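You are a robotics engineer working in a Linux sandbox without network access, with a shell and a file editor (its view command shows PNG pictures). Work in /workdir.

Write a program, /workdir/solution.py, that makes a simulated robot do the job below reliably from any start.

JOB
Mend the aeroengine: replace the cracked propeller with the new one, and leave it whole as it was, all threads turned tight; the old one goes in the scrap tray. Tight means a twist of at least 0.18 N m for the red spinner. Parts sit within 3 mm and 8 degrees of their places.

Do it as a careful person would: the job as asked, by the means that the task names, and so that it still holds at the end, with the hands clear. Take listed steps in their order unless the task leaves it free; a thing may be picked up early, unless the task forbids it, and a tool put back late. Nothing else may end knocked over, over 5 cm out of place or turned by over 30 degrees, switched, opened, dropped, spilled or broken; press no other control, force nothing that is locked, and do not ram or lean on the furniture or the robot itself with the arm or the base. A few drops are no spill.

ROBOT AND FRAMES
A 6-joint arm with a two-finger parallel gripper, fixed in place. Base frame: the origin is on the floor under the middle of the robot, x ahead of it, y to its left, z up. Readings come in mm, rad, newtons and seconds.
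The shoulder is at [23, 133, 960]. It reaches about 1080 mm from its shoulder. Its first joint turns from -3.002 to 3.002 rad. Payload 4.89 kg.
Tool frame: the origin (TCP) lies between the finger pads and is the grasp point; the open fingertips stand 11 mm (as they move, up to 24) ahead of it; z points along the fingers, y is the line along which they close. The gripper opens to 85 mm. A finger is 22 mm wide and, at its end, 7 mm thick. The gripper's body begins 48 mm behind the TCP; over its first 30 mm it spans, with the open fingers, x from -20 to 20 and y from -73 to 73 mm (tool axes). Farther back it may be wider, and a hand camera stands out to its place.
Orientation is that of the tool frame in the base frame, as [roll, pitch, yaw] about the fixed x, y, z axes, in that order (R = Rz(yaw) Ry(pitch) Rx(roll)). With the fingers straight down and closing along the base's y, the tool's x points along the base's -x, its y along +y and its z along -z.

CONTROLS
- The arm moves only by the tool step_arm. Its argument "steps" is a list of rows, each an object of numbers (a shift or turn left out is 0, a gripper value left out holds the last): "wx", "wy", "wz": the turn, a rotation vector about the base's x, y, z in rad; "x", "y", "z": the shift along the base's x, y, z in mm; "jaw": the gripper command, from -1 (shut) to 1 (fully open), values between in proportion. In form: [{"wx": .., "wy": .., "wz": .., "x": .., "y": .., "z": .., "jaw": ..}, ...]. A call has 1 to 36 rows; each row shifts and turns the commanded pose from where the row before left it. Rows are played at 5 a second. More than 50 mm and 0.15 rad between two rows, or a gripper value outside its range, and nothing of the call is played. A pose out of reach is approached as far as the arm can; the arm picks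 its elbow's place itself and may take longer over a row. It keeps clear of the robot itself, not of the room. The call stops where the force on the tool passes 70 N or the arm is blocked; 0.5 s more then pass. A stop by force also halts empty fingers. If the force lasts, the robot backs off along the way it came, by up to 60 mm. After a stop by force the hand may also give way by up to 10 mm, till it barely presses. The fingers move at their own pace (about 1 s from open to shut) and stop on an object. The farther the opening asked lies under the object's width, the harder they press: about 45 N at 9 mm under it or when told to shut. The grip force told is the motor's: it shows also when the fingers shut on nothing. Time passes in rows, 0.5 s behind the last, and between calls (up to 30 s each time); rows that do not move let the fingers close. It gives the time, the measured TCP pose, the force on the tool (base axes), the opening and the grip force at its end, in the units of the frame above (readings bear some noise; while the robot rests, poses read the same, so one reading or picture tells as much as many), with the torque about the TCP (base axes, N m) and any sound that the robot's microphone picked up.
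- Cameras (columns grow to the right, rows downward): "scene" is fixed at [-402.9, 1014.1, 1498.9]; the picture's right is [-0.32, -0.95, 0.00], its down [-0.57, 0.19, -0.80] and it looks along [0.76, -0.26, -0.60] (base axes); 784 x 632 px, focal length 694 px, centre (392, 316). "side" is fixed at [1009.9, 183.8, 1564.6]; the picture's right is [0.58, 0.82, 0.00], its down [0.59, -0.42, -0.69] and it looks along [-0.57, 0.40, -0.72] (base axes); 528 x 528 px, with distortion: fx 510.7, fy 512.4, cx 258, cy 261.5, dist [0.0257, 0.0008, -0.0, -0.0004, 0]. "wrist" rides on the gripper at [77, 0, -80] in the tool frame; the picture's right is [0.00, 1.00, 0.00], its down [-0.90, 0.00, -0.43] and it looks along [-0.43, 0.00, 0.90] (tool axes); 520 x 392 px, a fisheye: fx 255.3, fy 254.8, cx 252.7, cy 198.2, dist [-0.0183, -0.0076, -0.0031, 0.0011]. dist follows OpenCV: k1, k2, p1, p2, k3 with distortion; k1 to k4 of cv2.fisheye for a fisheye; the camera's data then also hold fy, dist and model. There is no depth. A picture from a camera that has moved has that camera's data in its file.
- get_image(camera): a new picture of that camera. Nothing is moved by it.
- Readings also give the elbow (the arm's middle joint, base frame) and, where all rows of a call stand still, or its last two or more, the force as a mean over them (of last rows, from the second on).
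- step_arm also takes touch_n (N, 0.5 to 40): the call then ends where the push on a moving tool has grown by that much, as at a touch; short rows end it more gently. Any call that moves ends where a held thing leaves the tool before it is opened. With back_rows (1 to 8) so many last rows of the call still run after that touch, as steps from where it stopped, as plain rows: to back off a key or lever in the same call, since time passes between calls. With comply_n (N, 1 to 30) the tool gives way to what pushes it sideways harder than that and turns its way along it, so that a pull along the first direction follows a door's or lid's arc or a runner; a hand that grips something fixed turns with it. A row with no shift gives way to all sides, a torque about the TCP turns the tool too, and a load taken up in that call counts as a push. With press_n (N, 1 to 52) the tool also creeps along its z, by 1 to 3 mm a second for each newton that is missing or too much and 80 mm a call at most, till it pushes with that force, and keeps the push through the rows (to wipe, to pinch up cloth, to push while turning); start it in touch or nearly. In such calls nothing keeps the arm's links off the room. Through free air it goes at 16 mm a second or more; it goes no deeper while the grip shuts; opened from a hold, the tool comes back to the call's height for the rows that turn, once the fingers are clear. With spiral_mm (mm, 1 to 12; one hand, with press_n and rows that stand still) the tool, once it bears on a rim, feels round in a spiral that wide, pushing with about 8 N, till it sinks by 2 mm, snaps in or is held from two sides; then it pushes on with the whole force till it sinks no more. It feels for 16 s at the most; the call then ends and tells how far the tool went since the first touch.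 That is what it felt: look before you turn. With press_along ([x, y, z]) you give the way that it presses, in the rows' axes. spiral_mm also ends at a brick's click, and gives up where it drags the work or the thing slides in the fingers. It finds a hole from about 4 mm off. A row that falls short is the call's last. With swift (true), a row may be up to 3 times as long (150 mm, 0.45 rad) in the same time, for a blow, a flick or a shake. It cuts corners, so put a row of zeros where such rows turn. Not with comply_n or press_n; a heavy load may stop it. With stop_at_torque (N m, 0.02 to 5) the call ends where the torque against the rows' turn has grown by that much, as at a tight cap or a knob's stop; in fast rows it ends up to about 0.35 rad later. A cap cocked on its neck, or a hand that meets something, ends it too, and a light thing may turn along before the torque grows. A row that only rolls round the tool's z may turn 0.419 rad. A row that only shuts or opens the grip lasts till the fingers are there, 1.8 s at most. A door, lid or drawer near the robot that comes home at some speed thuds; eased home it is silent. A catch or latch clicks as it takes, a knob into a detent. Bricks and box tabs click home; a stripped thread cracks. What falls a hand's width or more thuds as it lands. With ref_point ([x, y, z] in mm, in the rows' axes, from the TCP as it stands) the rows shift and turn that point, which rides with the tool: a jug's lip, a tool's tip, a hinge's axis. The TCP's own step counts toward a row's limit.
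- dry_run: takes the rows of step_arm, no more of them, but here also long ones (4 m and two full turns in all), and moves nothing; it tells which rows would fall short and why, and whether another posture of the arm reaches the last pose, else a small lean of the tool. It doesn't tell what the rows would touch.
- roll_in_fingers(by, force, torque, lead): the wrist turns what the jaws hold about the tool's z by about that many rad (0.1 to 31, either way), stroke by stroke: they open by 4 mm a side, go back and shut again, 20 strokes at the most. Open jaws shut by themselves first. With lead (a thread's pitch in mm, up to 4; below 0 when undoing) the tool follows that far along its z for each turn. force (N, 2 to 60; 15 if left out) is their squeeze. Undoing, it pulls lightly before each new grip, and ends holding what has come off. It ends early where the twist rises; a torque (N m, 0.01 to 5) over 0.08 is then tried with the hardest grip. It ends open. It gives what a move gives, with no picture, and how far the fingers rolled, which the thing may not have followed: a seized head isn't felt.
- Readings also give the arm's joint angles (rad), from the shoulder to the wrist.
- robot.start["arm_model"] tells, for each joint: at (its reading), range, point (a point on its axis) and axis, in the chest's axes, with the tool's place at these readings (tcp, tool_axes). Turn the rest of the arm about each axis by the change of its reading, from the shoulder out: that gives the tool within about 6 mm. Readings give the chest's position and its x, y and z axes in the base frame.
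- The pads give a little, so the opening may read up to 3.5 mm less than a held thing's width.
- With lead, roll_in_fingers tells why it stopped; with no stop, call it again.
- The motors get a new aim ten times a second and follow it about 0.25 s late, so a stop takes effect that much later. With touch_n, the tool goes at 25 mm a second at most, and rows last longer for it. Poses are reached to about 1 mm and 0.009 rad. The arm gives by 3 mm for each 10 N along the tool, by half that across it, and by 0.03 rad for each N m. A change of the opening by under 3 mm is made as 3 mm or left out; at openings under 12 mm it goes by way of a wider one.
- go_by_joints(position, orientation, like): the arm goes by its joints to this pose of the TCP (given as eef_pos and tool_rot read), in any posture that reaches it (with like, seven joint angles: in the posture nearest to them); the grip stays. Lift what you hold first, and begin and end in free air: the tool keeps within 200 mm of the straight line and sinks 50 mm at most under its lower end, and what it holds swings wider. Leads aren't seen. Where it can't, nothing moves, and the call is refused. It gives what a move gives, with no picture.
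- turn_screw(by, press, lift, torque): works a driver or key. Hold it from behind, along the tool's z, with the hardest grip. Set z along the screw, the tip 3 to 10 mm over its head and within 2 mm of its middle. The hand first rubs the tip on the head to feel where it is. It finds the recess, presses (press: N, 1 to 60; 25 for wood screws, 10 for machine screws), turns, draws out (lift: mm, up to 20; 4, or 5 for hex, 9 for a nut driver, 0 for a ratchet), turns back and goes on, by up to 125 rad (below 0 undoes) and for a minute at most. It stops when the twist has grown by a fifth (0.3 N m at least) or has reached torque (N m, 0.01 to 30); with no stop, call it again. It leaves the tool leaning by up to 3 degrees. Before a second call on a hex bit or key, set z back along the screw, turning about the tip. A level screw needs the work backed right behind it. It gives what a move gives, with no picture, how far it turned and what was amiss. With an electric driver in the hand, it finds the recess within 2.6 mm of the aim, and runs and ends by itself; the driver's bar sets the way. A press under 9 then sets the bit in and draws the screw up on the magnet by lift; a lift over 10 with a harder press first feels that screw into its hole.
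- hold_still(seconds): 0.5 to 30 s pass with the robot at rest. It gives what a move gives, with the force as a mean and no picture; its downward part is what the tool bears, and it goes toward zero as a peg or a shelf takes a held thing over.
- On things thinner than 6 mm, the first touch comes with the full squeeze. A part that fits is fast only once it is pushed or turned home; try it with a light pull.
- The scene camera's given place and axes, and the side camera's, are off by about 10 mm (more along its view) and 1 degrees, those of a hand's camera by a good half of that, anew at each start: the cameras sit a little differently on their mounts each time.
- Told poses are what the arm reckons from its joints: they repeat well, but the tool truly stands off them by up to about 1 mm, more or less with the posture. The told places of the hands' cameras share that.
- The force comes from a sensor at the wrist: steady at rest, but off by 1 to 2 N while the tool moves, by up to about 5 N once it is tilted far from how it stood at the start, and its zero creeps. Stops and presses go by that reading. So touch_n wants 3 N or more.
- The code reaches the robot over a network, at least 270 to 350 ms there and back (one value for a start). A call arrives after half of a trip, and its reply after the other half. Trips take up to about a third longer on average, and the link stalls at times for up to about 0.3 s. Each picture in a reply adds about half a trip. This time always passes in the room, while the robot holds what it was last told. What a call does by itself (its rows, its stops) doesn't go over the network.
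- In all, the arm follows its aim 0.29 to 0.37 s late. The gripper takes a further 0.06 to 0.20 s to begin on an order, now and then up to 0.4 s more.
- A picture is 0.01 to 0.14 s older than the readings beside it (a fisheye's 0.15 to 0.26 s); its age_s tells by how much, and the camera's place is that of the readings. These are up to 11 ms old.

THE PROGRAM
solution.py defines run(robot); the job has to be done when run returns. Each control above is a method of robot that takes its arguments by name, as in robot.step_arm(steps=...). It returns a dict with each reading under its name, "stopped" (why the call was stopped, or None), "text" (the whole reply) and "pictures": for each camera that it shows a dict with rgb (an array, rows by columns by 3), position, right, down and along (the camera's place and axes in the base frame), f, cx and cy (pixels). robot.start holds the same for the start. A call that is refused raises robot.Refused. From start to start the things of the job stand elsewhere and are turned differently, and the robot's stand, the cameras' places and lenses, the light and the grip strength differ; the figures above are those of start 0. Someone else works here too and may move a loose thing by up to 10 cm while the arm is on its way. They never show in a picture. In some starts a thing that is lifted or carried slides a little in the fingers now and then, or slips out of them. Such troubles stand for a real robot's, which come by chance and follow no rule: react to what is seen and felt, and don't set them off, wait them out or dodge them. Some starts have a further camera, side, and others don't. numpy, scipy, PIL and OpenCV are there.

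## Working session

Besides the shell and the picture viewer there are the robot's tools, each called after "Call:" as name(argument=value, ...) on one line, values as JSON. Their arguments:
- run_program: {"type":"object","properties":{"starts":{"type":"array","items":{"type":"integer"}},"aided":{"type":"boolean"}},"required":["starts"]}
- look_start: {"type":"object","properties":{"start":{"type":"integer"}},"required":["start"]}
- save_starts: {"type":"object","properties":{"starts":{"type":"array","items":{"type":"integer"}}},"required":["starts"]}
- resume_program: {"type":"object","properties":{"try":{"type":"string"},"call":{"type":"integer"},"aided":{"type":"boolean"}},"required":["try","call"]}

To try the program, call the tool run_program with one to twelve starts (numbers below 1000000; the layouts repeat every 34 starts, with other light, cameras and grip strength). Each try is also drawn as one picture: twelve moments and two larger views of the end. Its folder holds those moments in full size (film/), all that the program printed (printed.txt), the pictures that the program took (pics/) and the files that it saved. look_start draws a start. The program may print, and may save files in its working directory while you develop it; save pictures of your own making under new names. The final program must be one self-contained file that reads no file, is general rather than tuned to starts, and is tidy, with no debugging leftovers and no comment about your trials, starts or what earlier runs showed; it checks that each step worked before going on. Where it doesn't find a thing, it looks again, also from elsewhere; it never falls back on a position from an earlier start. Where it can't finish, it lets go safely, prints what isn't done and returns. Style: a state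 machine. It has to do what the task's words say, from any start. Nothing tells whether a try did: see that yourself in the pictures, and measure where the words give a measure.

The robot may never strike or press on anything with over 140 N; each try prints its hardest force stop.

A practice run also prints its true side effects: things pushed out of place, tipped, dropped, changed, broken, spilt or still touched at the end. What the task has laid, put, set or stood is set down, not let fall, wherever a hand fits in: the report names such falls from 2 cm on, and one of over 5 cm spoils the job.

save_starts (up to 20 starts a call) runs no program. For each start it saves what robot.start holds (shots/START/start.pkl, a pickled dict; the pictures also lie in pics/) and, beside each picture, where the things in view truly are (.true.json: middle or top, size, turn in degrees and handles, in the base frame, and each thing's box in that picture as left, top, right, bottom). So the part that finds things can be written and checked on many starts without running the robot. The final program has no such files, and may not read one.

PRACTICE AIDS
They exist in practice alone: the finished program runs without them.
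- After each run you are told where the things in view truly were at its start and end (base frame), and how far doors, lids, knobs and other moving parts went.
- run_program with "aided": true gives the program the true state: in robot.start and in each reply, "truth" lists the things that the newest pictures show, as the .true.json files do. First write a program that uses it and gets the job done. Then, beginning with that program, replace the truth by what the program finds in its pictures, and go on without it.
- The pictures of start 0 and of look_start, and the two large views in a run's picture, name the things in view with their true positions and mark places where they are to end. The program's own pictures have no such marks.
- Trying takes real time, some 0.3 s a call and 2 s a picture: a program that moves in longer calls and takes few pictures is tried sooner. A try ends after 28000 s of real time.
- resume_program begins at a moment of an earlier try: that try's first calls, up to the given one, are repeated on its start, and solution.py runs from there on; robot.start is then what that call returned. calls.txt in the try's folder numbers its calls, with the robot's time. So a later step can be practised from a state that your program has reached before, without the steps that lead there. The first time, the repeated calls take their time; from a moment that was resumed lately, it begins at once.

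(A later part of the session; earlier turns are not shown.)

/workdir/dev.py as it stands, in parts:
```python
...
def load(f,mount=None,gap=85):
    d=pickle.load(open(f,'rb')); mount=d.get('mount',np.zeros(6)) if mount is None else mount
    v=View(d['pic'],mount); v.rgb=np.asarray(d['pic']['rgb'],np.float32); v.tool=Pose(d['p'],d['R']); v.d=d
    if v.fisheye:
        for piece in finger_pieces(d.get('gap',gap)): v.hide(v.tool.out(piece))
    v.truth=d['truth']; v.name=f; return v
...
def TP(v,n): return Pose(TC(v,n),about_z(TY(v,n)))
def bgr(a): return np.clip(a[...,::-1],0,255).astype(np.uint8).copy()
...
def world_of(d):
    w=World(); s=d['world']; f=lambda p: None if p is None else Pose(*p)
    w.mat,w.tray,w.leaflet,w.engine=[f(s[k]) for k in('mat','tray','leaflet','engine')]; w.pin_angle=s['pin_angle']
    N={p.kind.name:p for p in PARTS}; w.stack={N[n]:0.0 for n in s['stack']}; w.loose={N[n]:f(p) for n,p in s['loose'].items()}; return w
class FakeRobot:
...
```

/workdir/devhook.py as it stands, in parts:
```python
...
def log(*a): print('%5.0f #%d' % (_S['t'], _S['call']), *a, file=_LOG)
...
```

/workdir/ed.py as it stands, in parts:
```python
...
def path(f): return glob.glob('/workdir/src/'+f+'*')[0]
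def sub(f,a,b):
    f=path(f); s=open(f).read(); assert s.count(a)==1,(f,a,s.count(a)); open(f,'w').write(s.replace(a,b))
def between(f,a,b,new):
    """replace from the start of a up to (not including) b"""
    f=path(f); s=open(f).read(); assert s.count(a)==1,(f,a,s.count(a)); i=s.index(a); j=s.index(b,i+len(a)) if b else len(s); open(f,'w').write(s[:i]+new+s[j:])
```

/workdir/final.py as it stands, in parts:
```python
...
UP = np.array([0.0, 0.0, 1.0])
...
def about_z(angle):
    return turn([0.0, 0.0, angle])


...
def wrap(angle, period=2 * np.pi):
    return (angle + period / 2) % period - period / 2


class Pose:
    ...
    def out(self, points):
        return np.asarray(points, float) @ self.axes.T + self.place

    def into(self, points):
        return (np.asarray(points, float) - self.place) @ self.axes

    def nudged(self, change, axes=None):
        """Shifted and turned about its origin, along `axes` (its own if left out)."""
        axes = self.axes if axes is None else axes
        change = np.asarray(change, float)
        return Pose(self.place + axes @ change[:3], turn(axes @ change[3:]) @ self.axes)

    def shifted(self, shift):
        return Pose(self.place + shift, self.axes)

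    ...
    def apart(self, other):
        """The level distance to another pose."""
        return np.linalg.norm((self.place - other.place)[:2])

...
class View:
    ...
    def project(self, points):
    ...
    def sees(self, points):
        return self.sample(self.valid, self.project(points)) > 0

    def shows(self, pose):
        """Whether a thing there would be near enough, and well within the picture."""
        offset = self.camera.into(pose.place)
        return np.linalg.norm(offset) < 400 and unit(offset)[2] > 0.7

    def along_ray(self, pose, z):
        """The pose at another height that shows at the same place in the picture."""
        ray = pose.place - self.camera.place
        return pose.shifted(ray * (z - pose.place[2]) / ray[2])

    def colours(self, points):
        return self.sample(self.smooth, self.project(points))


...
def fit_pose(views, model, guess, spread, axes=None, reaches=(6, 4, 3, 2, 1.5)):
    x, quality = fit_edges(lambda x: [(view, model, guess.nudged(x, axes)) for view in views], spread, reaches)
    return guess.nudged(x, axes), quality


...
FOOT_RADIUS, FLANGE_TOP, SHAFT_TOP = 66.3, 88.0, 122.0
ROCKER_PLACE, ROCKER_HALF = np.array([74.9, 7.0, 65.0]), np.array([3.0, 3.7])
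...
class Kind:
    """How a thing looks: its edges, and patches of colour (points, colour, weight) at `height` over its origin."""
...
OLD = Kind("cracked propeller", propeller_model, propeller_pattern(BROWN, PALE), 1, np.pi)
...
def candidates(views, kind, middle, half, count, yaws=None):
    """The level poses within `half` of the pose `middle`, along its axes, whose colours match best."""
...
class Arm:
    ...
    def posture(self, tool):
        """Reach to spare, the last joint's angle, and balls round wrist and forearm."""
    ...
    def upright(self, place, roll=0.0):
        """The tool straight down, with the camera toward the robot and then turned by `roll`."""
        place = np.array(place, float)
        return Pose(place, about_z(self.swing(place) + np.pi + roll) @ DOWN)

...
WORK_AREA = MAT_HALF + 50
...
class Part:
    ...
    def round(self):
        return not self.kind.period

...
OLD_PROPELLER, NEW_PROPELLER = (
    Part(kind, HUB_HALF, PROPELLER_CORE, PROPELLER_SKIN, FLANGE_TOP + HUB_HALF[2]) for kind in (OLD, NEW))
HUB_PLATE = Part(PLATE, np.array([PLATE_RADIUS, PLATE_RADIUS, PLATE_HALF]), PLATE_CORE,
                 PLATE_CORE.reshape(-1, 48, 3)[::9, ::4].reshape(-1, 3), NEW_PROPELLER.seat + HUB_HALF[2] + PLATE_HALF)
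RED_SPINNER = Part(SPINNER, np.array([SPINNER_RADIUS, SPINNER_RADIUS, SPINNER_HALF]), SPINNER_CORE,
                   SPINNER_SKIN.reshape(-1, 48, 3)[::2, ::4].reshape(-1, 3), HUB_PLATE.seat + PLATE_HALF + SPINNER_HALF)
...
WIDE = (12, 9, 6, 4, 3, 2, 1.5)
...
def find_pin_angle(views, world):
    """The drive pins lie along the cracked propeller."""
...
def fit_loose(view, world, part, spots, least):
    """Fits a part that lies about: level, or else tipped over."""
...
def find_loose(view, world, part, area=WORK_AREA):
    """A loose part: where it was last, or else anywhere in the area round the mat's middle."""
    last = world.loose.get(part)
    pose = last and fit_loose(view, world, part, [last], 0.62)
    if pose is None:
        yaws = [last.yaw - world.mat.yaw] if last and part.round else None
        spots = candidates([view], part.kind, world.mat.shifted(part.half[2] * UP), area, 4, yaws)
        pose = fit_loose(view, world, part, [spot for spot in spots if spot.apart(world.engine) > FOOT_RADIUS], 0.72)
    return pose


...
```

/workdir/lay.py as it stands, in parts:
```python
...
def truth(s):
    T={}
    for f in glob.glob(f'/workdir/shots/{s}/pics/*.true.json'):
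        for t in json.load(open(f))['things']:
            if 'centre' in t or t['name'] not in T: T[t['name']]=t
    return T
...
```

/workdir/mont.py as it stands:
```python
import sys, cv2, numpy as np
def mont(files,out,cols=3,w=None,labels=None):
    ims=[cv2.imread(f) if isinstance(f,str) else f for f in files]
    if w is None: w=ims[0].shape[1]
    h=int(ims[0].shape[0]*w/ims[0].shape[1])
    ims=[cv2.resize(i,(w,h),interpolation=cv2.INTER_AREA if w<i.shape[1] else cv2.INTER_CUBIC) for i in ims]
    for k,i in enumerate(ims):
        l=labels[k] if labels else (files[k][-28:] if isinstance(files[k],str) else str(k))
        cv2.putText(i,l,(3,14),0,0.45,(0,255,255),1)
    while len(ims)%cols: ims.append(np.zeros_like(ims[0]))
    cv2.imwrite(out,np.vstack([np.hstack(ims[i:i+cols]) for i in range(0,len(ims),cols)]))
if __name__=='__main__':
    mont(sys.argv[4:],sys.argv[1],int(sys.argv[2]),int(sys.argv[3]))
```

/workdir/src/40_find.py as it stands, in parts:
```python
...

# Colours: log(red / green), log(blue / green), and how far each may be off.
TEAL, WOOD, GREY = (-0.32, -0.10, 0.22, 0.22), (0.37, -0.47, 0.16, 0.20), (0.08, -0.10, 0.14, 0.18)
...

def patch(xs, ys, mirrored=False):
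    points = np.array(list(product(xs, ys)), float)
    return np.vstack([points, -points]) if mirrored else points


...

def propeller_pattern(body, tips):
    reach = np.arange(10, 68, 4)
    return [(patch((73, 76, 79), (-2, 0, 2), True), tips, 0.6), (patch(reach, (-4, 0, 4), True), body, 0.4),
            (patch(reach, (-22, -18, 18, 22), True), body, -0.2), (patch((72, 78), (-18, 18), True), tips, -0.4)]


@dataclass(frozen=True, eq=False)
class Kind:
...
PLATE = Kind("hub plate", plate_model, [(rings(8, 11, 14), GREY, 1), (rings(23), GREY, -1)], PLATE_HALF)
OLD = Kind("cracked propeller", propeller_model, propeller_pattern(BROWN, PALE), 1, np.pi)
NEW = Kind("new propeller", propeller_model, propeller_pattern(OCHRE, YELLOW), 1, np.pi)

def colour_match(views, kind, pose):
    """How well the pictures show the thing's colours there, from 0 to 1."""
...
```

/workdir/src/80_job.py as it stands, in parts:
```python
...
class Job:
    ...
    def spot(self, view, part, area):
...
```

```bash
cd /workdir && cat > t21.py <<'EOF'
from dev import *
def chroma(v,pose,pts,h):
    P=pose.out(np.column_stack([pts,np.full(len(pts),h)])); P=P[v.sees(P)]
    if len(P)<3: return np.full(3,np.nan)
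    c=v.colours(P); return np.append(np.median(np.log((c[:,::2]+4)/(c[:,1:2]+4)),0),np.median(np.log(c[:,1]+4)))
A={}
for run in sorted(glob.glob('runs/01[0-7]_*')):
    for f in sorted(glob.glob(run+'/[0-9]*.pkl'))[2:50:2]:
        d=pickle.load(open(f,'rb'))
        if not d.get('world') or d['world']['mat'] is None: continue
        v=load(f)
        for n in d['truth']:
            if 'propeller' not in n: continue
            t=d['truth'][n]
            if t.get('tilt'): continue
            p=TP(v,n)
            if not v.shows(p): continue
            p,q=fit_pose([v],blades_model,p,[2,2,1,0,0,.03])
            if q<0.65: continue
            where='tray' if abs(p.place[2]-800)<2 else 'mat' if p.place[2]<799 else 'eng' if abs(p.place[2]-884)<3 else 'hand'
            A.setdefault((n,where),[]).append(np.concatenate([chroma(v,p,OLD.pattern[i][0],1) for i in (1,0)]))
for k,a in sorted(A.items()):
    print(k,len(a)); print(np.nanpercentile(a,[2,20,50,80,98],axis=0))
EOF
python3 t21.py
```

```text
('cracked propeller', 'eng') 97
[[ 0.33 -0.37  3.83  0.07 -0.25  4.27]
 [ 0.37 -0.33  3.91  0.1  -0.22  4.49]
 [ 0.39 -0.31  4.01  0.12 -0.2   4.59]
 [ 0.41 -0.28  4.09  0.15 -0.19  4.67]
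 [ 0.42 -0.25  4.13  0.18 -0.14  4.75]]
('cracked propeller', 'hand') 12
[[ 0.33 -0.38  3.47  0.1  -0.24  3.99]
 [ 0.36 -0.37  3.62  0.11 -0.23  4.22]
 [ 0.39 -0.33  3.8   0.15 -0.21  4.42]
 [ 0.41 -0.3   3.84  0.17 -0.19  4.51]
 [ 0.43 -0.27  4.08  0.18 -0.16  4.65]]
('cracked propeller', 'tray') 67
[[ 0.31 -0.43  3.43  0.08 -0.27  3.93]
 [ 0.35 -0.39  3.57  0.11 -0.25  4.06]
 [ 0.37 -0.32  3.74  0.12 -0.21  4.15]
 [ 0.42 -0.31  3.88  0.15 -0.2   4.35]
 [ 0.46 -0.26  4.01  0.18 -0.16  4.56]]
('new propeller', 'eng') 27
[[ 0.28 -0.62  4.44  0.22 -1.27  4.71]
 [ 0.3  -0.56  4.65  0.24 -1.22  4.9 ]
 [ 0.31 -0.54  4.71  0.25 -1.    4.98]
 [ 0.32 -0.49  4.78  0.25 -0.93  5.02]
 [ 0.36 -0.46  4.82  0.28 -0.82  5.1 ]]
('new propeller', 'hand') 12
[[ 0.27 -0.62  4.28  0.22 -1.24  4.61]
 [ 0.29 -0.58  4.36  0.23 -1.02  4.64]
 [ 0.3  -0.52  4.55  0.25 -0.93  4.72]
 [ 0.33 -0.47  4.62  0.26 -0.74  4.98]
 [ 0.35 -0.46  4.72  0.28 -0.72  5.06]]
('new propeller', 'mat') 108
[[ 0.26 -0.62  4.45  0.19 -1.28  4.61]
 [ 0.29 -0.59  4.6   0.24 -1.16  4.79]
 [ 0.33 -0.57  4.72  0.25 -1.06  4.92]
 [ 0.34 -0.52  4.83  0.27 -0.89  5.02]
 [ 0.36 -0.42  4.92  0.29 -0.65  5.12]]
```

```bash
cd /workdir && cat ed.py && python3 - <<'EOF'
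from ed import *
between('40_find','# Colours: log','def patch','''# Colours: log(red / green), log(blue / green) and log(green), then how far each may be off.
TEAL, WOOD = (-0.32, -0.10, 4.5, 0.22, 0.22, 9), (0.37, -0.47, 4.5, 0.16, 0.20, 9)
GREY, PALE = (0.08, -0.10, 4.5, 0.14, 0.18, 9), (0.13, -0.21, 4.4, 0.12, 0.14, 9)
RED, YELLOW = (1.30, -0.25, 4.5, 0.55, 0.50, 9), (0.24, -1.10, 4.9, 0.20, 0.58, 9)
OCHRE, BROWN = (0.31, -0.55, 4.7, 0.16, 0.24, 0.7), (0.39, -0.34, 3.75, 0.17, 0.19, 0.65)


def likeness(rgb, colour):
    logs = np.log(rgb + 4)
    traits = np.concatenate([logs[..., ::2] - logs[..., 1:2], logs[..., 1:2]], -1)
    return 1 / (1 + (((traits - colour[:3]) / colour[3:]) ** 2).sum(-1) ** 2)


''')
between('40_find','def propeller_pattern','@dataclass','''def propeller_pattern(body, tips, share):
    """The tips count for this share."""
    reach = np.arange(10, 68, 4)
    return [(patch((73, 76, 79), (-2, 0, 2), True), tips, share),
            (patch((72, 78), (-18, 18), True), tips, -0.6 * share),
            (patch(reach, (-4, 0, 4), True), body, 1 - share),
            (patch(reach, (-22, -18, 18, 22), True), body, -0.5 * (1 - share))]


''')
sub('40_find','propeller_pattern(BROWN, PALE)','propeller_pattern(BROWN, PALE, 0.3)')
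sub('40_find','propeller_pattern(OCHRE, YELLOW)','propeller_pattern(OCHRE, YELLOW, 0.5)')
EOF
sed -n 1,45p src/40_find.py
cat > t22.py <<'EOF'
"""regression: search-mode find_loose over saved pictures"""
from dev import *
from multiprocessing import Pool
NAME={'red spinner':RED_SPINNER,'hub plate':HUB_PLATE,'new propeller':NEW_PROPELLER,'cracked propeller':OLD_PROPELLER}
def one(f):
    d=pickle.load(open(f,'rb')); out=[]
    if not d.get('world') or d['world']['mat'] is None or d['world']['tray'] is None or d['gap']<40: return out
    v=load(f); w=world_of(d); known=dict(w.loose)
    for n,part in NAME.items():
        if n not in d['truth']: continue
        p=TP(v,n); loose=p.place[2]<812
        if loose and not v.shows(p): continue
        w.loose={k:x for k,x in known.items() if k is not part}
        r=find_loose(v,w,part)
        cm=colour_match([v],part.kind,r) if r else -1
        res=('ok' if r.apart(p)<4 and loose else 'FALSE') if r else ('miss' if loose else 'none')
        vis=v.sees(p.out(part.skin)).mean()
        out.append((n,res,f,cm,vis,r and r.apart(p)))
    return out
if __name__=='__main__':
    fs=[f for run in sys.argv[1:] for r in sorted(glob.glob(f'runs/{run}_*')) for f in sorted(glob.glob(r+'/[0-9]*.pkl'))[6:50:2]]
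    with Pool(4) as P: R=sum(P.map(one,fs),[])
    import collections
    print(sorted(collections.Counter((r[0],r[1]) for r in R).items()))
    for n in NAME: print(n,np.percentile([r[3] for r in R if r[0]==n and r[1]=='ok'],[0,5,25,50]))
    for r in R:
        if r[1]=='FALSE' or (r[1]=='miss' and r[4]>0.95): print(r[0],r[1],r[2][5:],'cm %.2f vis %.2f'%r[3:5],r[5])
EOF
nproc; OMP_NUM_THREADS=1 OPENBLAS_NUM_THREADS=1 timeout 550 python3 t22.py 016 017 | head -70
```

```text
import glob
def path(f): return glob.glob('/workdir/src/'+f+'*')[0]
def sub(f,a,b):
    f=path(f); s=open(f).read(); assert s.count(a)==1,(f,a,s.count(a)); open(f,'w').write(s.replace(a,b))
def between(f,a,b,new):
    """replace from the start of a up to (not including) b"""
    f=path(f); s=open(f).read(); assert s.count(a)==1,(f,a,s.count(a)); i=s.index(a); j=s.index(b,i+len(a)) if b else len(s); open(f,'w').write(s[:i]+new+s[j:])
# ---------------------------------------------------------------- finding things by colour and outline

# Colours: log(red / green), log(blue / green) and log(green), then how far each may be off.
TEAL, WOOD = (-0.32, -0.10, 4.5, 0.22, 0.22, 9), (0.37, -0.47, 4.5, 0.16, 0.20, 9)
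GREY, PALE = (0.08, -0.10, 4.5, 0.14, 0.18, 9), (0.13, -0.21, 4.4, 0.12, 0.14, 9)
RED, YELLOW = (1.30, -0.25, 4.5, 0.55, 0.50, 9), (0.24, -1.10, 4.9, 0.20, 0.58, 9)
OCHRE, BROWN = (0.31, -0.55, 4.7, 0.16, 0.24, 0.7), (0.39, -0.34, 3.75, 0.17, 0.19, 0.65)


def likeness(rgb, colour):
    logs = np.log(rgb + 4)
    traits = np.concatenate([logs[..., ::2] - logs[..., 1:2], logs[..., 1:2]], -1)
    return 1 / (1 + (((traits - colour[:3]) / colour[3:]) ** 2).sum(-1) ** 2)


def patch(xs, ys, mirrored=False):
    points = np.array(list(product(xs, ys)), float)
    return np.vstack([points, -points]) if mirrored else points


def rings(*radii):
    return np.vstack([ring(radius, 0, 24)[:, :2] for radius in radii])


def spokes(radii, widths, phase):
    return np.vstack([patch(radii, widths) @ about_z((k + phase) * CYLINDER_STEP)[:2, :2].T for k in range(7)])


def propeller_pattern(body, tips, share):
    """The tips count for this share."""
    reach = np.arange(10, 68, 4)
    return [(patch((73, 76, 79), (-2, 0, 2), True), tips, share),
            (patch((72, 78), (-18, 18), True), tips, -0.6 * share),
            (patch(reach, (-4, 0, 4), True), body, 1 - share),
            (patch(reach, (-22, -18, 18, 22), True), body, -0.5 * (1 - share))]


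@dataclass(frozen=True, eq=False)
class Kind:
    """How a thing looks: its edges, and patches of colour (points, colour, weight) at `height` over its origin."""
    name: str
    model: object
    pattern: list
    height: float
    period: float = 0.0
2
[(('cracked propeller', 'miss'), 10), (('cracked propeller', 'none'), 55), (('cracked propeller', 'ok'), 25), (('hub plate', 'FALSE'), 2), (('hub plate', 'miss'), 4), (('hub plate', 'none'), 57), (('hub plate', 'ok'), 33), (('new propeller', 'miss'), 10), (('new propeller', 'none'), 22), (('new propeller', 'ok'), 58), (('red spinner', 'FALSE'), 1), (('red spinner', 'miss'), 8), (('red spinner', 'none'), 35), (('red spinner', 'ok'), 56)]
red spinner [0.71 0.83 0.9  0.92]
hub plate [0.72 0.91 0.98 0.99]
new propeller [0.36 0.7  0.81 0.88]
cracked propeller [0.5  0.52 0.65 0.74]
hub plate FALSE 016_start19/008.pkl cm 0.53 vis 1.00 98.6176488517288
new propeller miss 016_start32/006.pkl cm -1.00 vis 1.00 None
new propeller miss 016_start32/008.pkl cm -1.00 vis 1.00 None
new propeller miss 016_start32/012.pkl cm -1.00 vis 1.00 None
cracked propeller miss 016_start32/032.pkl cm -1.00 vis 1.00 None
cracked propeller miss 017_start11/030.pkl cm -1.00 vis 1.00 None
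red spinner miss 017_start22/040.pkl cm -1.00 vis 1.00 None
hub plate miss 017_start23/020.pkl cm -1.00 vis 1.00 None
cracked propeller miss 017_start3/018.pkl cm -1.00 vis 1.00 None
cracked propeller miss 017_start3/020.pkl cm -1.00 vis 0.98 None
cracked propeller miss 017_start3/032.pkl cm -1.00 vis 1.00 None
red spinner miss 017_start31/024.pkl cm -1.00 vis 1.00 None
cracked propeller miss 017_start31/034.pkl cm -1.00 vis 1.00 None
red spinner FALSE 017_start8/020.pkl cm 0.40 vis 0.79 5.83909092812876
hub plate miss 017_start8/020.pkl cm -1.00 vis 1.00 None
hub plate FALSE 017_start8/034.pkl cm 0.43 vis 1.00 130.7192275816574
```

```bash
cd /workdir && cat > t23.py <<'EOF'
from dev import *
from t22 import NAME
L=[('016_start19/008','hub plate'),('016_start32/006','new propeller'),('016_start32/012','new propeller'),('016_start32/032','cracked propeller'),('017_start22/040','red spinner'),('017_start23/020','hub plate'),('017_start3/018','cracked propeller'),('017_start31/024','red spinner'),('017_start8/034','hub plate')]
ims=[]
for f,n in L:
    v=load('runs/'+f+'.pkl'); w=world_of(v.d); part=NAME[n]; w.loose.pop(part,None); r=find_loose(v,w,part)
    im=bgr(v.rgb*1.2); p=TP(v,n)
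    cv2.circle(im,tuple(v.project(p.place).astype(int).tolist()),25,(0,255,0),1)
    if r: cv2.circle(im,tuple(v.project(r.place).astype(int).tolist()),25,(0,0,255),2)
    cv2.putText(im,f+' '+n,(5,15),0,0.5,(255,255,255),1); ims.append(im)
    q=fit_pose([v],part.kind.model,p,[4,4,0,0,0,.06])
    print(f,n,v.truth[n].get('tilt'),'cm %.2f q %.2f'%(colour_match([v],part.kind,p),q[1]), r and fit_pose([v],part.kind.model,r,[4,4,0,0,0,.06])[1])
cv2.imwrite('v/a.png',np.vstack([np.hstack(ims[i:i+3]) for i in (0,3,6)]))
EOF
python3 t23.py
```

```text
016_start19/008 hub plate 0 cm -0.24 q 0.49 0.7512111913470099
016_start32/006 new propeller 33 cm 0.30 q 0.44 None
016_start32/012 new propeller 33 cm 0.36 q 0.47 None
016_start32/032 cracked propeller 0 cm 0.67 q 0.85 None
017_start22/040 red spinner 0 cm 0.81 q 0.71 None
017_start23/020 hub plate 0 cm -0.05 q 0.37 None
017_start3/018 cracked propeller 0 cm 0.53 q 0.85 None
017_start31/024 red spinner 0 cm 0.75 q 0.69 None
017_start8/034 hub plate 0 cm -0.14 q 0.55 0.721246616893814
```

View /workdir/v/a.png

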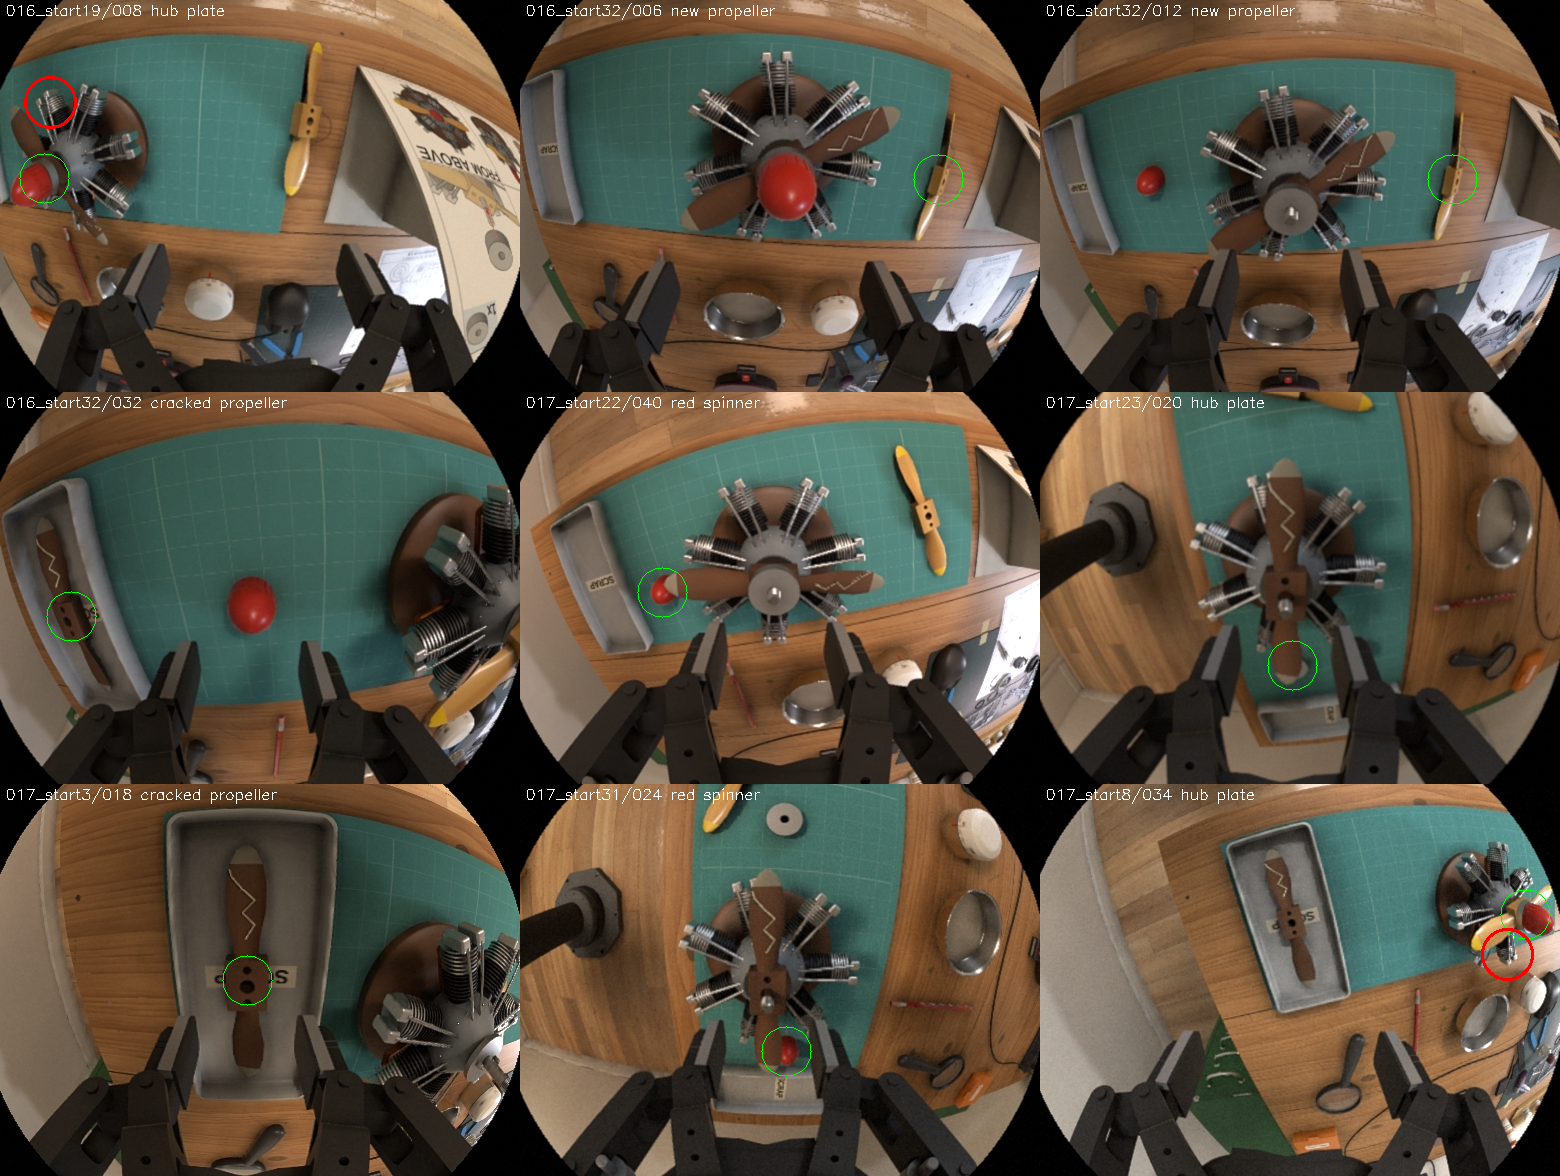

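```bash
cd /workdir && cat > t24.py <<'EOF'
from dev import *
from t22 import NAME
for f in ['016_start32/032','017_start3/018','017_start3/020','017_start3/032','017_start11/030','017_start31/034']:
    v=load('runs/'+f+'.pkl'); w=world_of(v.d); p=TP(v,'cracked propeller'); part=OLD_PROPELLER
    print(f,'true cm %.2f'%colour_match([v],OLD,p), v.camera.into(p.place))
    for c in candidates([v], part.kind, w.mat.shifted(part.half[2] * UP), WORK_AREA, 4):
        g=v.along_ray(c,p.place[2]); r,q=fit_pose([v],OLD.model,g,[4,4,0,0,0,.06]); r2,q2=fit_pose([v],OLD.model,g,[6,4,0,0,0,.06],reaches=WIDE[1:])
        print('   ',p.into(g.place),np.degrees(wrap(c.yaw-p.yaw,np.pi)).round(),'cm %.2f q %.2f'%(colour_match([v],OLD,c),q),p.into(r.place),'%.2f'%q2)
EOF
python3 t24.py
```

```text
016_start32/032 true cm 0.67 [-147.28   22.23  168.8 ]
    [ 5.69 -5.81  0.  ] 7.0 cm 0.74 q 0.37 [ 2.24 -9.7   0.  ] 0.38
    [-19.75  -2.37   0.  ] -5.0 cm 0.55 q 0.37 [-20.93   0.2    0.  ] 0.36
    [30.94  0.51  0.  ] 4.0 cm 0.64 q 0.29 [32.9   2.09  0.  ] 0.37
    [-16.51 -72.57   0.  ] -8.0 cm 0.49 q 0.34 [-16.62 -66.02   0.  ] 0.38
017_start3/018 true cm 0.53 [ -2.97  -0.93 162.37]
    [ 7.23 -2.83  0.  ] 6.0 cm 0.56 q 0.26 [ 8.21 -4.11  0.  ] 0.27
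    [-12.27  -4.86   0.  ] -6.0 cm 0.54 q 0.23 [-11.8   -4.46   0.  ] 0.18
    [28.69 -4.69  0.  ] 9.0 cm 0.51 q 0.27 [30.64 -5.1   0.  ] 0.26
    [-29.86   4.82   0.  ] 6.0 cm 0.46 q 0.29 [-29.54   4.59   0.  ] 0.27
017_start3/020 true cm 0.48 [-139.65  -11.77  254.94]
    [ 6.32 -6.3   0.  ] 6.0 cm 0.55 q 0.25 [ 4.78 -6.86  0.  ] 0.87
    [-17.32  -4.43   0.  ] -6.0 cm 0.51 q 0.29 [-19.91  -5.01   0.  ] 0.35
    [26.   -4.25  0.  ] 12.0 cm 0.48 q 0.27 [26.74 -5.7   0.  ] 0.31
    [-14.15 176.73   0.  ] 58.0 cm 0.46 q 0.44 [-13.37 180.14   0.  ] 0.42
017_start3/032 true cm 0.57 [-139.17  -14.37  255.22]
    [ 6.31 -6.3   0.  ] 6.0 cm 0.63 q 0.35 [ 4.86 -9.48  0.  ] 0.89
    [-13.39  -4.42   0.  ] -6.0 cm 0.54 q 0.45 [-12.82  -1.15   0.  ] 0.48
    [25.99 -4.25  0.  ] 12.0 cm 0.52 q 0.32 [26.17 -4.72  0.  ] 0.30
    [-35.05  -4.51   0.  ] -6.0 cm 0.46 q 0.36 [-34.84  -6.52   0.  ] 0.34
017_start11/030 true cm 0.60 [  1.95 -63.39 233.01]
    [ 5.15 -4.27  0.  ] 6.0 cm 0.60 q 0.27 [ 6.56 -2.97  0.  ] 0.83
    [-12.55   5.62   0.  ] 6.0 cm 0.54 q 0.31 [-11.69   3.01   0.  ] 0.36
    [99.68 -8.48  0.  ] -18.0 cm 0.54 q 0.25 [98.71 -7.49  0.  ] 0.29
    [30.75 -4.35  0.  ] 6.0 cm 0.50 q 0.28 [29.07 -5.11  0.  ] 0.30
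017_start31/034 true cm 0.64 [-40.7  -62.56 148.77]
    [ 4.97 -2.24  0.  ] 5.0 cm 0.71 q 0.34 [ 5.93 -1.04  0.  ] 0.32
    [-30.23  -2.03   0.  ] -9.0 cm 0.60 q 0.23 [-30.34  -2.5    0.  ] 0.29
    [24.52 -4.31  0.  ] 8.0 cm 0.56 q 0.23 [24.78 -3.76  0.  ] 0.26
    [-94.76   0.31   0.  ] -9.0 cm 0.47 q 0.28 [-96.02   0.37   0.  ] 0.29
```

```bash
cd /workdir && python3 - <<'EOF'
from ed import *
between('40_find','def propeller_pattern','@dataclass','''def propeller_pattern(body, tips, share):
    """The tips count for this share."""
    reach, ends = np.arange(10, 68, 4), patch((73, 76, 79), (-2, 0, 2), True)
    return [(ends, tips, share), (patch((72, 78), (-18, 18), True), tips, -0.6 * share),
            (patch(reach, (-7, 0, 7), True), body, 1 - share), (ends, body, -0.2 * (1 - share)),
            (patch(reach, (-19, -15, 15, 19), True), body, -0.5 * (1 - share))]


''')
between('65_sight','        pose = fit_loose(view, world, part, [spot for spot','    return pose\n\n\ndef squeezed','''        spots = [spot for spot in spots if spot.apart(world.engine) > FOOT_RADIUS and
                 view.along_ray(spot, world.level + ROCKER_PLACE[2]).apart(world.engine) > FOOT_RADIUS + part.half[1] * part.round]
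        pose = fit_loose(view, world, part, spots, 0.72)
''')
EOF
python3 t24.py | grep -A1 true; OMP_NUM_THREADS=1 OPENBLAS_NUM_THREADS=1 timeout 550 python3 t22.py 016 017 | head -70
```

```text
016_start32/032 true cm 0.47 [-147.28   22.23  168.8 ]
    [-8.01 -4.11  0.  ] -5.0 cm 0.58 q 0.52 [-7.98 -0.45  0.  ] 0.38
--
017_start3/018 true cm 0.47 [ -2.97  -0.93 162.37]
    [ 7.23 -4.78  0.  ] 6.0 cm 0.50 q 0.26 [ 8.2  -4.49  0.  ] 0.27
--
017_start3/020 true cm 0.38 [-139.65  -11.77  254.94]
    [ 6.33 -8.27  0.  ] 6.0 cm 0.52 q 0.40 [  5.47 -10.3    0.  ] 0.38
--
017_start3/032 true cm 0.46 [-139.17  -14.37  255.22]
    [ 6.31 -8.27  0.  ] 6.0 cm 0.55 q 0.37 [ 4.93 -9.61  0.  ] 0.37
--
017_start11/030 true cm 0.55 [  1.95 -63.39 233.01]
    [5.17 3.6  0.  ] -6.0 cm 0.53 q 0.38 [7.55 0.5  0.  ] 0.82
--
017_start31/034 true cm 0.57 [-40.7  -62.56 148.77]
    [-4.82 -4.13  0.  ] -6.0 cm 0.60 q 0.83 [-0.6  -0.86  0.  ] 0.79
[(('cracked propeller', 'miss'), 16), (('cracked propeller', 'none'), 55), (('cracked propeller', 'ok'), 19), (('hub plate', 'miss'), 4), (('hub plate', 'none'), 59), (('hub plate', 'ok'), 33), (('new propeller', 'miss'), 10), (('new propeller', 'none'), 22), (('new propeller', 'ok'), 58), (('red spinner', 'FALSE'), 1), (('red spinner', 'miss'), 8), (('red spinner', 'none'), 35), (('red spinner', 'ok'), 56)]
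red spinner [0.71 0.83 0.9  0.92]
hub plate [0.72 0.91 0.98 0.99]
new propeller [0.54 0.66 0.75 0.83]
cracked propeller [0.44 0.53 0.59 0.69]
new propeller miss 016_start19/006.pkl cm -1.00 vis 1.00 None
new propeller miss 016_start32/006.pkl cm -1.00 vis 1.00 None
new propeller miss 016_start32/008.pkl cm -1.00 vis 1.00 None
new propeller miss 016_start32/012.pkl cm -1.00 vis 1.00 None
cracked propeller miss 016_start32/032.pkl cm -1.00 vis 1.00 None
cracked propeller miss 017_start11/030.pkl cm -1.00 vis 1.00 None
red spinner miss 017_start22/040.pkl cm -1.00 vis 1.00 None
hub plate miss 017_start23/020.pkl cm -1.00 vis 1.00 None
cracked propeller miss 017_start23/030.pkl cm -1.00 vis 1.00 None
cracked propeller miss 017_start23/034.pkl cm -1.00 vis 1.00 None
cracked propeller miss 017_start3/018.pkl cm -1.00 vis 1.00 None
cracked propeller miss 017_start3/020.pkl cm -1.00 vis 0.98 None
cracked propeller miss 017_start3/028.pkl cm -1.00 vis 1.00 None
cracked propeller miss 017_start3/032.pkl cm -1.00 vis 1.00 None
cracked propeller miss 017_start3/040.pkl cm -1.00 vis 1.00 None
cracked propeller miss 017_start3/044.pkl cm -1.00 vis 1.00 None
red spinner miss 017_start31/024.pkl cm -1.00 vis 1.00 None
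red spinner FALSE 017_start8/020.pkl cm 0.40 vis 0.79 5.83909092812876
hub plate miss 017_start8/020.pkl cm -1.00 vis 1.00 None
```

```bash
cd /workdir && cat > t25.py <<'EOF'
from dev import *
ims=[]
for f in ['017_start3/018','017_start11/030','017_start8/034']:
    v=load('runs/'+f+'.pkl')
    ims.append(np.hstack([bgr(v.rgb*1.3)]+[bgr(np.repeat(likeness(v.smooth,c)[...,None],3,2)*255) for c in (BROWN,PALE)]))
cv2.imwrite('v/a.png',np.vstack(ims))
EOF
python3 t25.py
```

```text
(no output)
```

View /workdir/v/a.png

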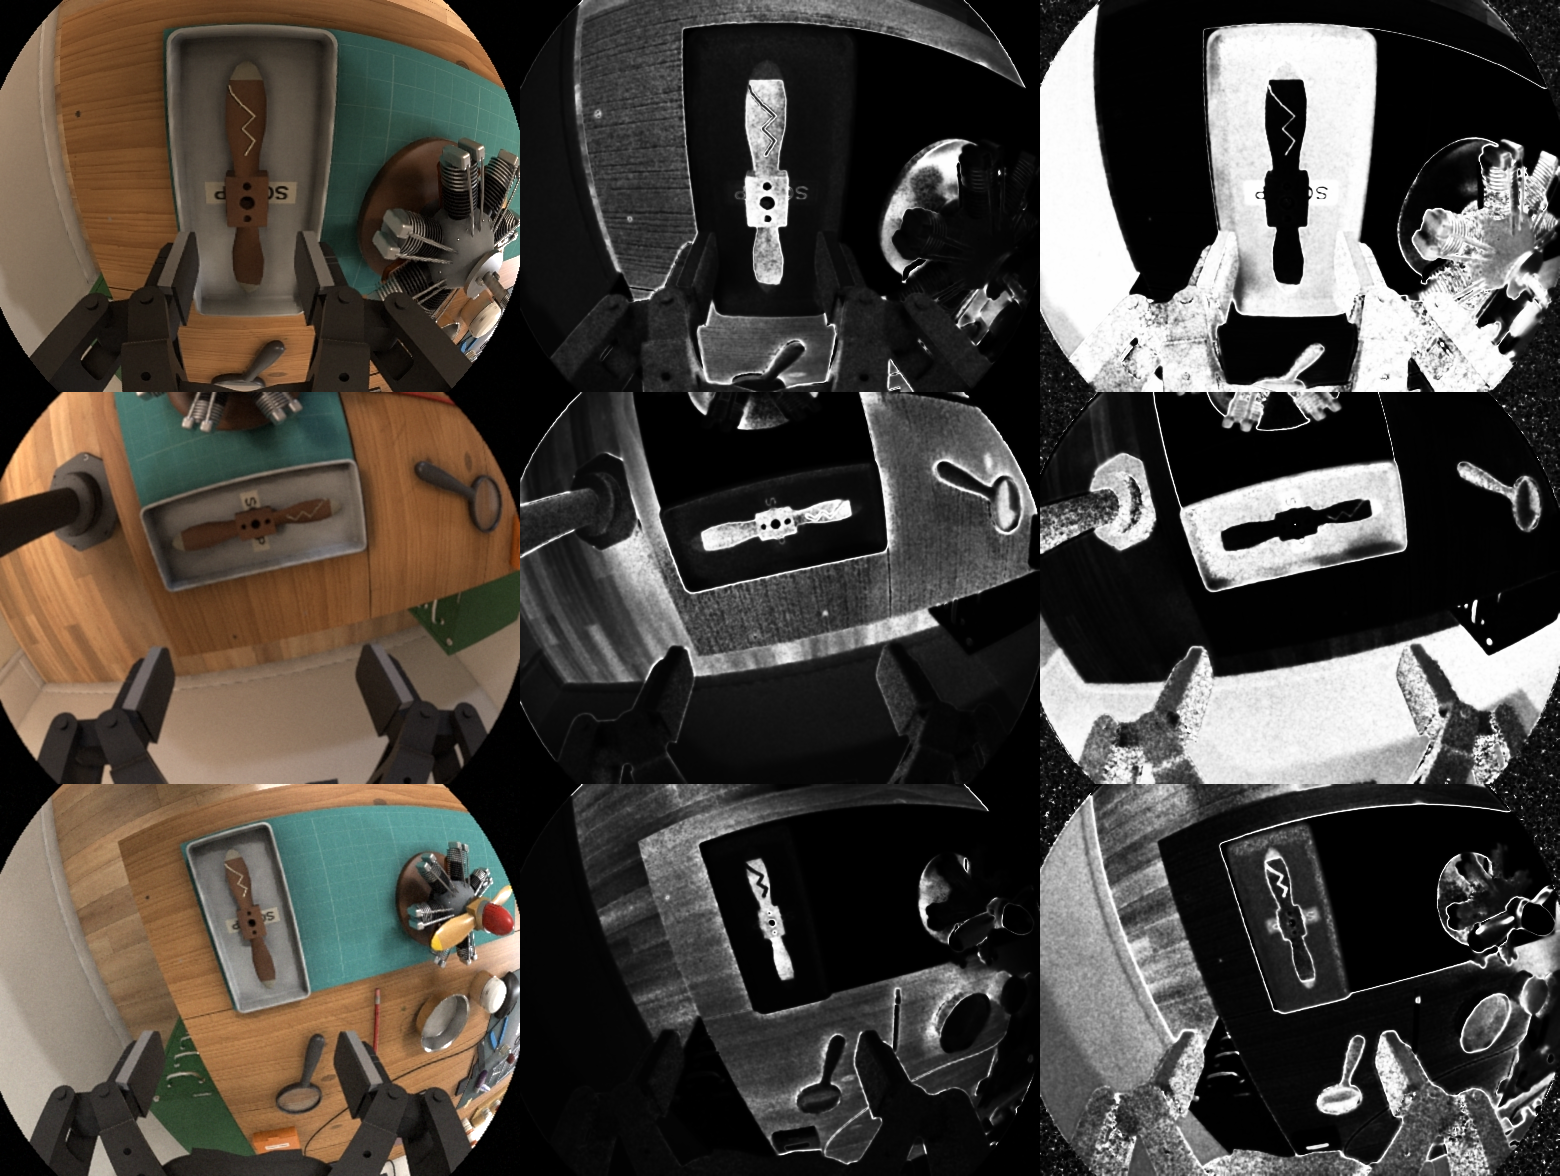

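```bash
cd /workdir && python3 - <<'EOF'
from ed import *
between('40_find','def propeller_pattern','@dataclass','''def blades_pattern(colour, weight):
    reach = np.arange(10, 70, 4)
    return [(patch(reach, (-6, 0, 6), True), colour, weight),
            (patch(reach, (-20, -16, 16, 20), True), colour, -0.6 * weight),
            (patch((74, 78, 82), (-3, 0, 3), True), colour, -0.2 * weight)]


''')
sub('40_find','propeller_pattern(BROWN, PALE, 0.3)','blades_pattern(BROWN, 1)')
sub('40_find','NEW = Kind("new propeller", propeller_model, propeller_pattern(OCHRE, YELLOW, 0.5), 1, np.pi)','''NEW = Kind("new propeller", propeller_model, blades_pattern(OCHRE, 0.45) + [
    (patch((73, 76, 79), (-2, 0, 2), True), YELLOW, 0.55), (patch((72, 78), (-18, 18), True), YELLOW, -0.35)], 1, np.pi)''')
sub('40_find','GREY, PALE = (0.08, -0.10, 4.5, 0.14, 0.18, 9), (0.13, -0.21, 4.4, 0.12, 0.14, 9)','GREY = (0.08, -0.10, 4.5, 0.14, 0.18, 9)')
sub('40_find','(0.39, -0.34, 3.75, 0.17, 0.19, 0.65)','(0.41, -0.34, 3.7, 0.17, 0.19, 0.65)')
EOF
python3 t24.py | grep -A1 true; OMP_NUM_THREADS=1 OPENBLAS_NUM_THREADS=1 timeout 550 python3 t22.py 016 017 | head -70
cat > t26.py <<'EOF'
from dev import *
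for run in sorted(glob.glob('runs/01[3-7]_*')):
    vs=[load(f'{run}/{k:03d}.pkl') for k in (1,2,3,4,5)]
    if not os.path.exists(run+'/007.pkl'): continue
    d=pickle.load(open(run+'/006.pkl','rb'))
    if d['world']['tray'] is None: continue
    vs=[load(f'{run}/{k:03d}.pkl',d['mount']) for k in (1,2,3,4,5)]
    w=world_of(d); a=find_pin_angle(vs,w); p=w.engine@Pose(OLD_PROPELLER.seat*UP,about_z(w.pin_angle))
    sc=np.array([colour_match(vs,OLD,p.nudged([0,0,0,0,0,x])) for x in np.arange(0,np.pi,0.03)])
    print(run, a and round(np.degrees(wrap(a-w.pin_angle,np.pi)),2), sc[0].round(2), sc[10:-10].max().round(2))
EOF
python3 t26.py
```

```text
016_start32/032 true cm 0.63 [-147.28   22.23  168.8 ]
    [-1.2  -3.01  0.  ] -2.0 cm 0.63 q 0.85 [ 0.2  -0.87  0.  ] 0.85
--
017_start3/018 true cm 0.68 [ -2.97  -0.93 162.37]
    [-1.55 -1.89  0.  ] -0.0 cm 0.68 q 0.84 [ 1.11 -0.58  0.  ] 0.84
--
017_start3/020 true cm 0.58 [-139.65  -11.77  254.94]
    [ 3.35 -3.36  0.  ] 2.0 cm 0.58 q 0.87 [ 0.83 -1.43  0.  ] 0.87
--
017_start3/032 true cm 0.68 [-139.17  -14.37  255.22]
    [ 3.33 -1.39  0.  ] -0.0 cm 0.64 q 0.88 [ 0.67 -1.31  0.  ] 0.88
--
017_start11/030 true cm 0.79 [  1.95 -63.39 233.01]
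    [-1.73  0.67  0.  ] -1.0 cm 0.77 q 0.82 [-0.76  0.52  0.  ] 0.82
--
017_start31/034 true cm 0.85 [-40.7  -62.56 148.77]
    [-3.82 -1.21  0.  ] -1.0 cm 0.81 q 0.80 [-0.4  -0.76  0.  ] 0.80
[(('cracked propeller', 'miss'), 4), (('cracked propeller', 'none'), 55), (('cracked propeller', 'ok'), 31), (('hub plate', 'miss'), 4), (('hub plate', 'none'), 59), (('hub plate', 'ok'), 33), (('new propeller', 'miss'), 10), (('new propeller', 'none'), 22), (('new propeller', 'ok'), 58), (('red spinner', 'FALSE'), 1), (('red spinner', 'miss'), 8), (('red spinner', 'none'), 35), (('red spinner', 'ok'), 56)]
red spinner [0.71 0.83 0.9  0.92]
hub plate [0.72 0.91 0.98 0.99]
new propeller [0.53 0.68 0.77 0.85]
cracked propeller [0.57 0.62 0.69 0.78]
new propeller miss 016_start19/006.pkl cm -1.00 vis 1.00 None
new propeller miss 016_start32/006.pkl cm -1.00 vis 1.00 None
new propeller miss 016_start32/008.pkl cm -1.00 vis 1.00 None
new propeller miss 016_start32/012.pkl cm -1.00 vis 1.00 None
red spinner miss 017_start22/040.pkl cm -1.00 vis 1.00 None
hub plate miss 017_start23/020.pkl cm -1.00 vis 1.00 None
red spinner miss 017_start31/024.pkl cm -1.00 vis 1.00 None
red spinner FALSE 017_start8/020.pkl cm 0.40 vis 0.79 5.83909092812876
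hub plate miss 017_start8/020.pkl cm -1.00 vis 1.00 None
runs/013_start0 0.01 0.56 0.07Traceback (most recent call last):
  File "/workdir/t26.py", line 3, in <module>
    vs=[load(f'{run}/{k:03d}.pkl') for k in (1,2,3,4,5)]
        ~~~~^^^^^^^^^^^^^^^^^^^^^^
  File "/workdir/dev.py", line 7, in load
    d=pickle.load(open(f,'rb')); mount=d.get('mount',np.zeros(6)) if mount is None else mount
                  ~~~~^^^^^^^^
FileNotFoundError: [Errno 2] No such file or directory: 'runs/014_start0/001.pkl'
```

```bash
cd /workdir && sed -i 's/^for run in sorted(glob.glob(.runs\/01\[3-7\]_\*.)):/for run in sorted(glob.glob("runs\/01[5-7]_*")):/; s/^    vs=\[load(f.{run}\/{k:03d}.pkl.) for k in (1,2,3,4,5)\]$//' t26.py && python3 t26.py; ls shots | sort -n | tr '\n' ' '; cat > t27.py <<'EOF'
from dev import *
for n in sorted(map(int,os.listdir('shots'))):
    a=Arm(FakeRobot(n)); T={}
    for f in glob.glob(f'shots/{n}/pics/*.true.json'):
        t=json.load(open(f)); t=t.get('things',t) if isinstance(t,dict) else t
        for x in t: T[x['name']]=x
    s=T.get('red spinner'); tr=T.get('scrap tray')
    c=np.array(s.get('centre',s.get('top')))
    print(n,a.shoulder,c,[round(a.posture(a.upright([*c[:2],z]))[0]) for z in (930,960,982,997)], 'side' in a.robot.start['pictures'])
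EOF
python3 t27.py; grep -h "touch_n': 4.0" runs/01[5-7]*/log.txt | awk '{print $0}' | grep "gap 0\.[0-9]\|gap -0" | head -0
```

```text
runs/015_start19 0.01 0.61 0.1
runs/015_start28 0.0 0.61 0.11
runs/015_start32 -0.0 0.6 0.04
runs/015_start4 -0.01 0.53 0.05
runs/016_start19 0.0 0.61 0.1
runs/016_start28 0.0 0.59 0.11
runs/016_start32 -0.0 0.6 0.04
runs/016_start4 0.01 0.53 0.05
runs/017_start11 0.0 0.66 0.1
runs/017_start2 0.0 0.49 0.04
runs/017_start23 -0.0 0.67 0.09
runs/017_start26 -0.0 0.57 0.1
runs/017_start3 0.0 0.69 0.08
runs/017_start30 0.0 0.66 0.11
runs/017_start31 0.01 0.65 0.11
runs/017_start8 -0.01 0.4 0.05
0 1 2 3 4 5 6 7 8 9 10 11 12 13 14 15 16 17 18 19 20 21 22 23 24 25 26 27 28 29 30 31 32 33 34 35 68 69 102 103 0 [ 60.   0. 960.] [578. 694. 918.] [32, 24, 17, 12] True
1 [ 59.9  -0.2 959.9] [679. 402. 918.] [156, 146, 138, 132] True
2 [ 59.9   0.1 960. ] [630. 604. 918.] [67, 58, 50, 45] True
3 [ 60.1   0.  960. ] [671. 454. 918.] [134, 124, 116, 110] True
4 [ 60.    0.1 959.9] [521. 533. 918.] [188, 178, 169, 163] True
5 [ 60.   -0.2 960.1] [601. 542. 918.] [129, 120, 112, 106] True
6 [ 60.1   0.  959.9] [556. 693. 918.] [46, 37, 30, 25] True
7 [ 60.1  -0.2 960.1] [440. 658. 918.] [135, 125, 117, 111] True
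8 [ 60.2   0.  959.9] [509. 692. 918.] [72, 63, 56, 51] True
9 [ 59.9   0.1 959.9] [565. 661. 918.] [65, 56, 49, 44] True
10 [ 60.   -0.1 959.9] [618. 568. 918.] [100, 91, 83, 77] True
11 [ 60.    0.2 959.9] [589. 529. 918.] [147, 137, 128, 123] True
12 [ 60.   -0.1 960. ] [451. 661. 918.] [127, 118, 110, 104] True
13 [ 59.8   0.1 959.9] [599. 578. 918.] [106, 96, 89, 83] True
14 [ 59.9   0.1 960. ] [593. 676. 918.] [37, 29, 22, 16] True
15 [ 60.1   0.1 959.9] [723. 586. 918.] [14, 6, -1, -6] True
16 [ 60.    0.  960.1] [582. 632. 918.] [77, 68, 61, 55] True
17 [ 60.1  -0.1 960.1] [577. 536. 918.] [150, 140, 132, 126] True
18 [ 59.9   0.  960. ] [593. 529. 918.] [144, 134, 126, 120] True
19 [ 59.9   0.  959.9] [643. 611. 918.] [53, 44, 37, 32] True
20 [ 60.1   0.1 959.8] [646. 623. 918.] [43, 34, 27, 22] True
21 [ 59.9  -0.2 959.9] [469. 608. 918.] [161, 151, 143, 136] True
22 [ 59.9   0.  959.8] [665. 631. 918.] [24, 16, 9, 4] True
23 [ 59.9   0.1 960. ] [613. 578. 918.] [96, 87, 80, 74] True
24 [ 59.9   0.2 960. ] [632. 549. 918.] [103, 94, 86, 81] True
25 [ 60.    0.  959.9] [638. 588. 918.] [73, 63, 56, 51] True
26 [ 59.9  -0.1 960. ] [579. 687. 918.] [37, 28, 21, 16] True
27 [ 60.1   0.  960.1] [588. 531. 918.] [146, 136, 128, 122] True
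28 [ 60.   -0.1 960. ] [432. 696. 918.] [107, 97, 90, 84] True
29 [ 60.   0. 960.] [570. 699. 918.] [33, 24, 17, 12] True
30 [ 60.1   0.  960.2] [480. 576. 918.] [181, 170, 161, 155] True
31 [ 60.2   0.1 960. ] [574. 701. 918.] [29, 21, 14, 9] True
32 [ 60.   -0.1 960.1] [419. 660. 918.] [143, 133, 125, 119] True
33 [ 60.    0.1 959.9] [498. 642. 918.] [119, 109, 101, 95] True
34 [ 60.    0.2 960. ] [577. 695. 918.] [32, 24, 17, 12] True
35 [ 60.   -0.1 960.1] [679. 402. 918.] [156, 146, 138, 132] True
68 [ 59.9   0.  959.8] [577. 695. 918.] [32, 23, 16, 11] True
69 [ 60.1   0.  960.2] [679. 402. 918.] [156, 146, 138, 132] True
102 [ 60.    0.1 959.9] [577. 695. 918.] [32, 23, 16, 11] True
103 [ 60.    0.  960.1] [679. 402. 918.] [156, 146, 138, 132] True
```

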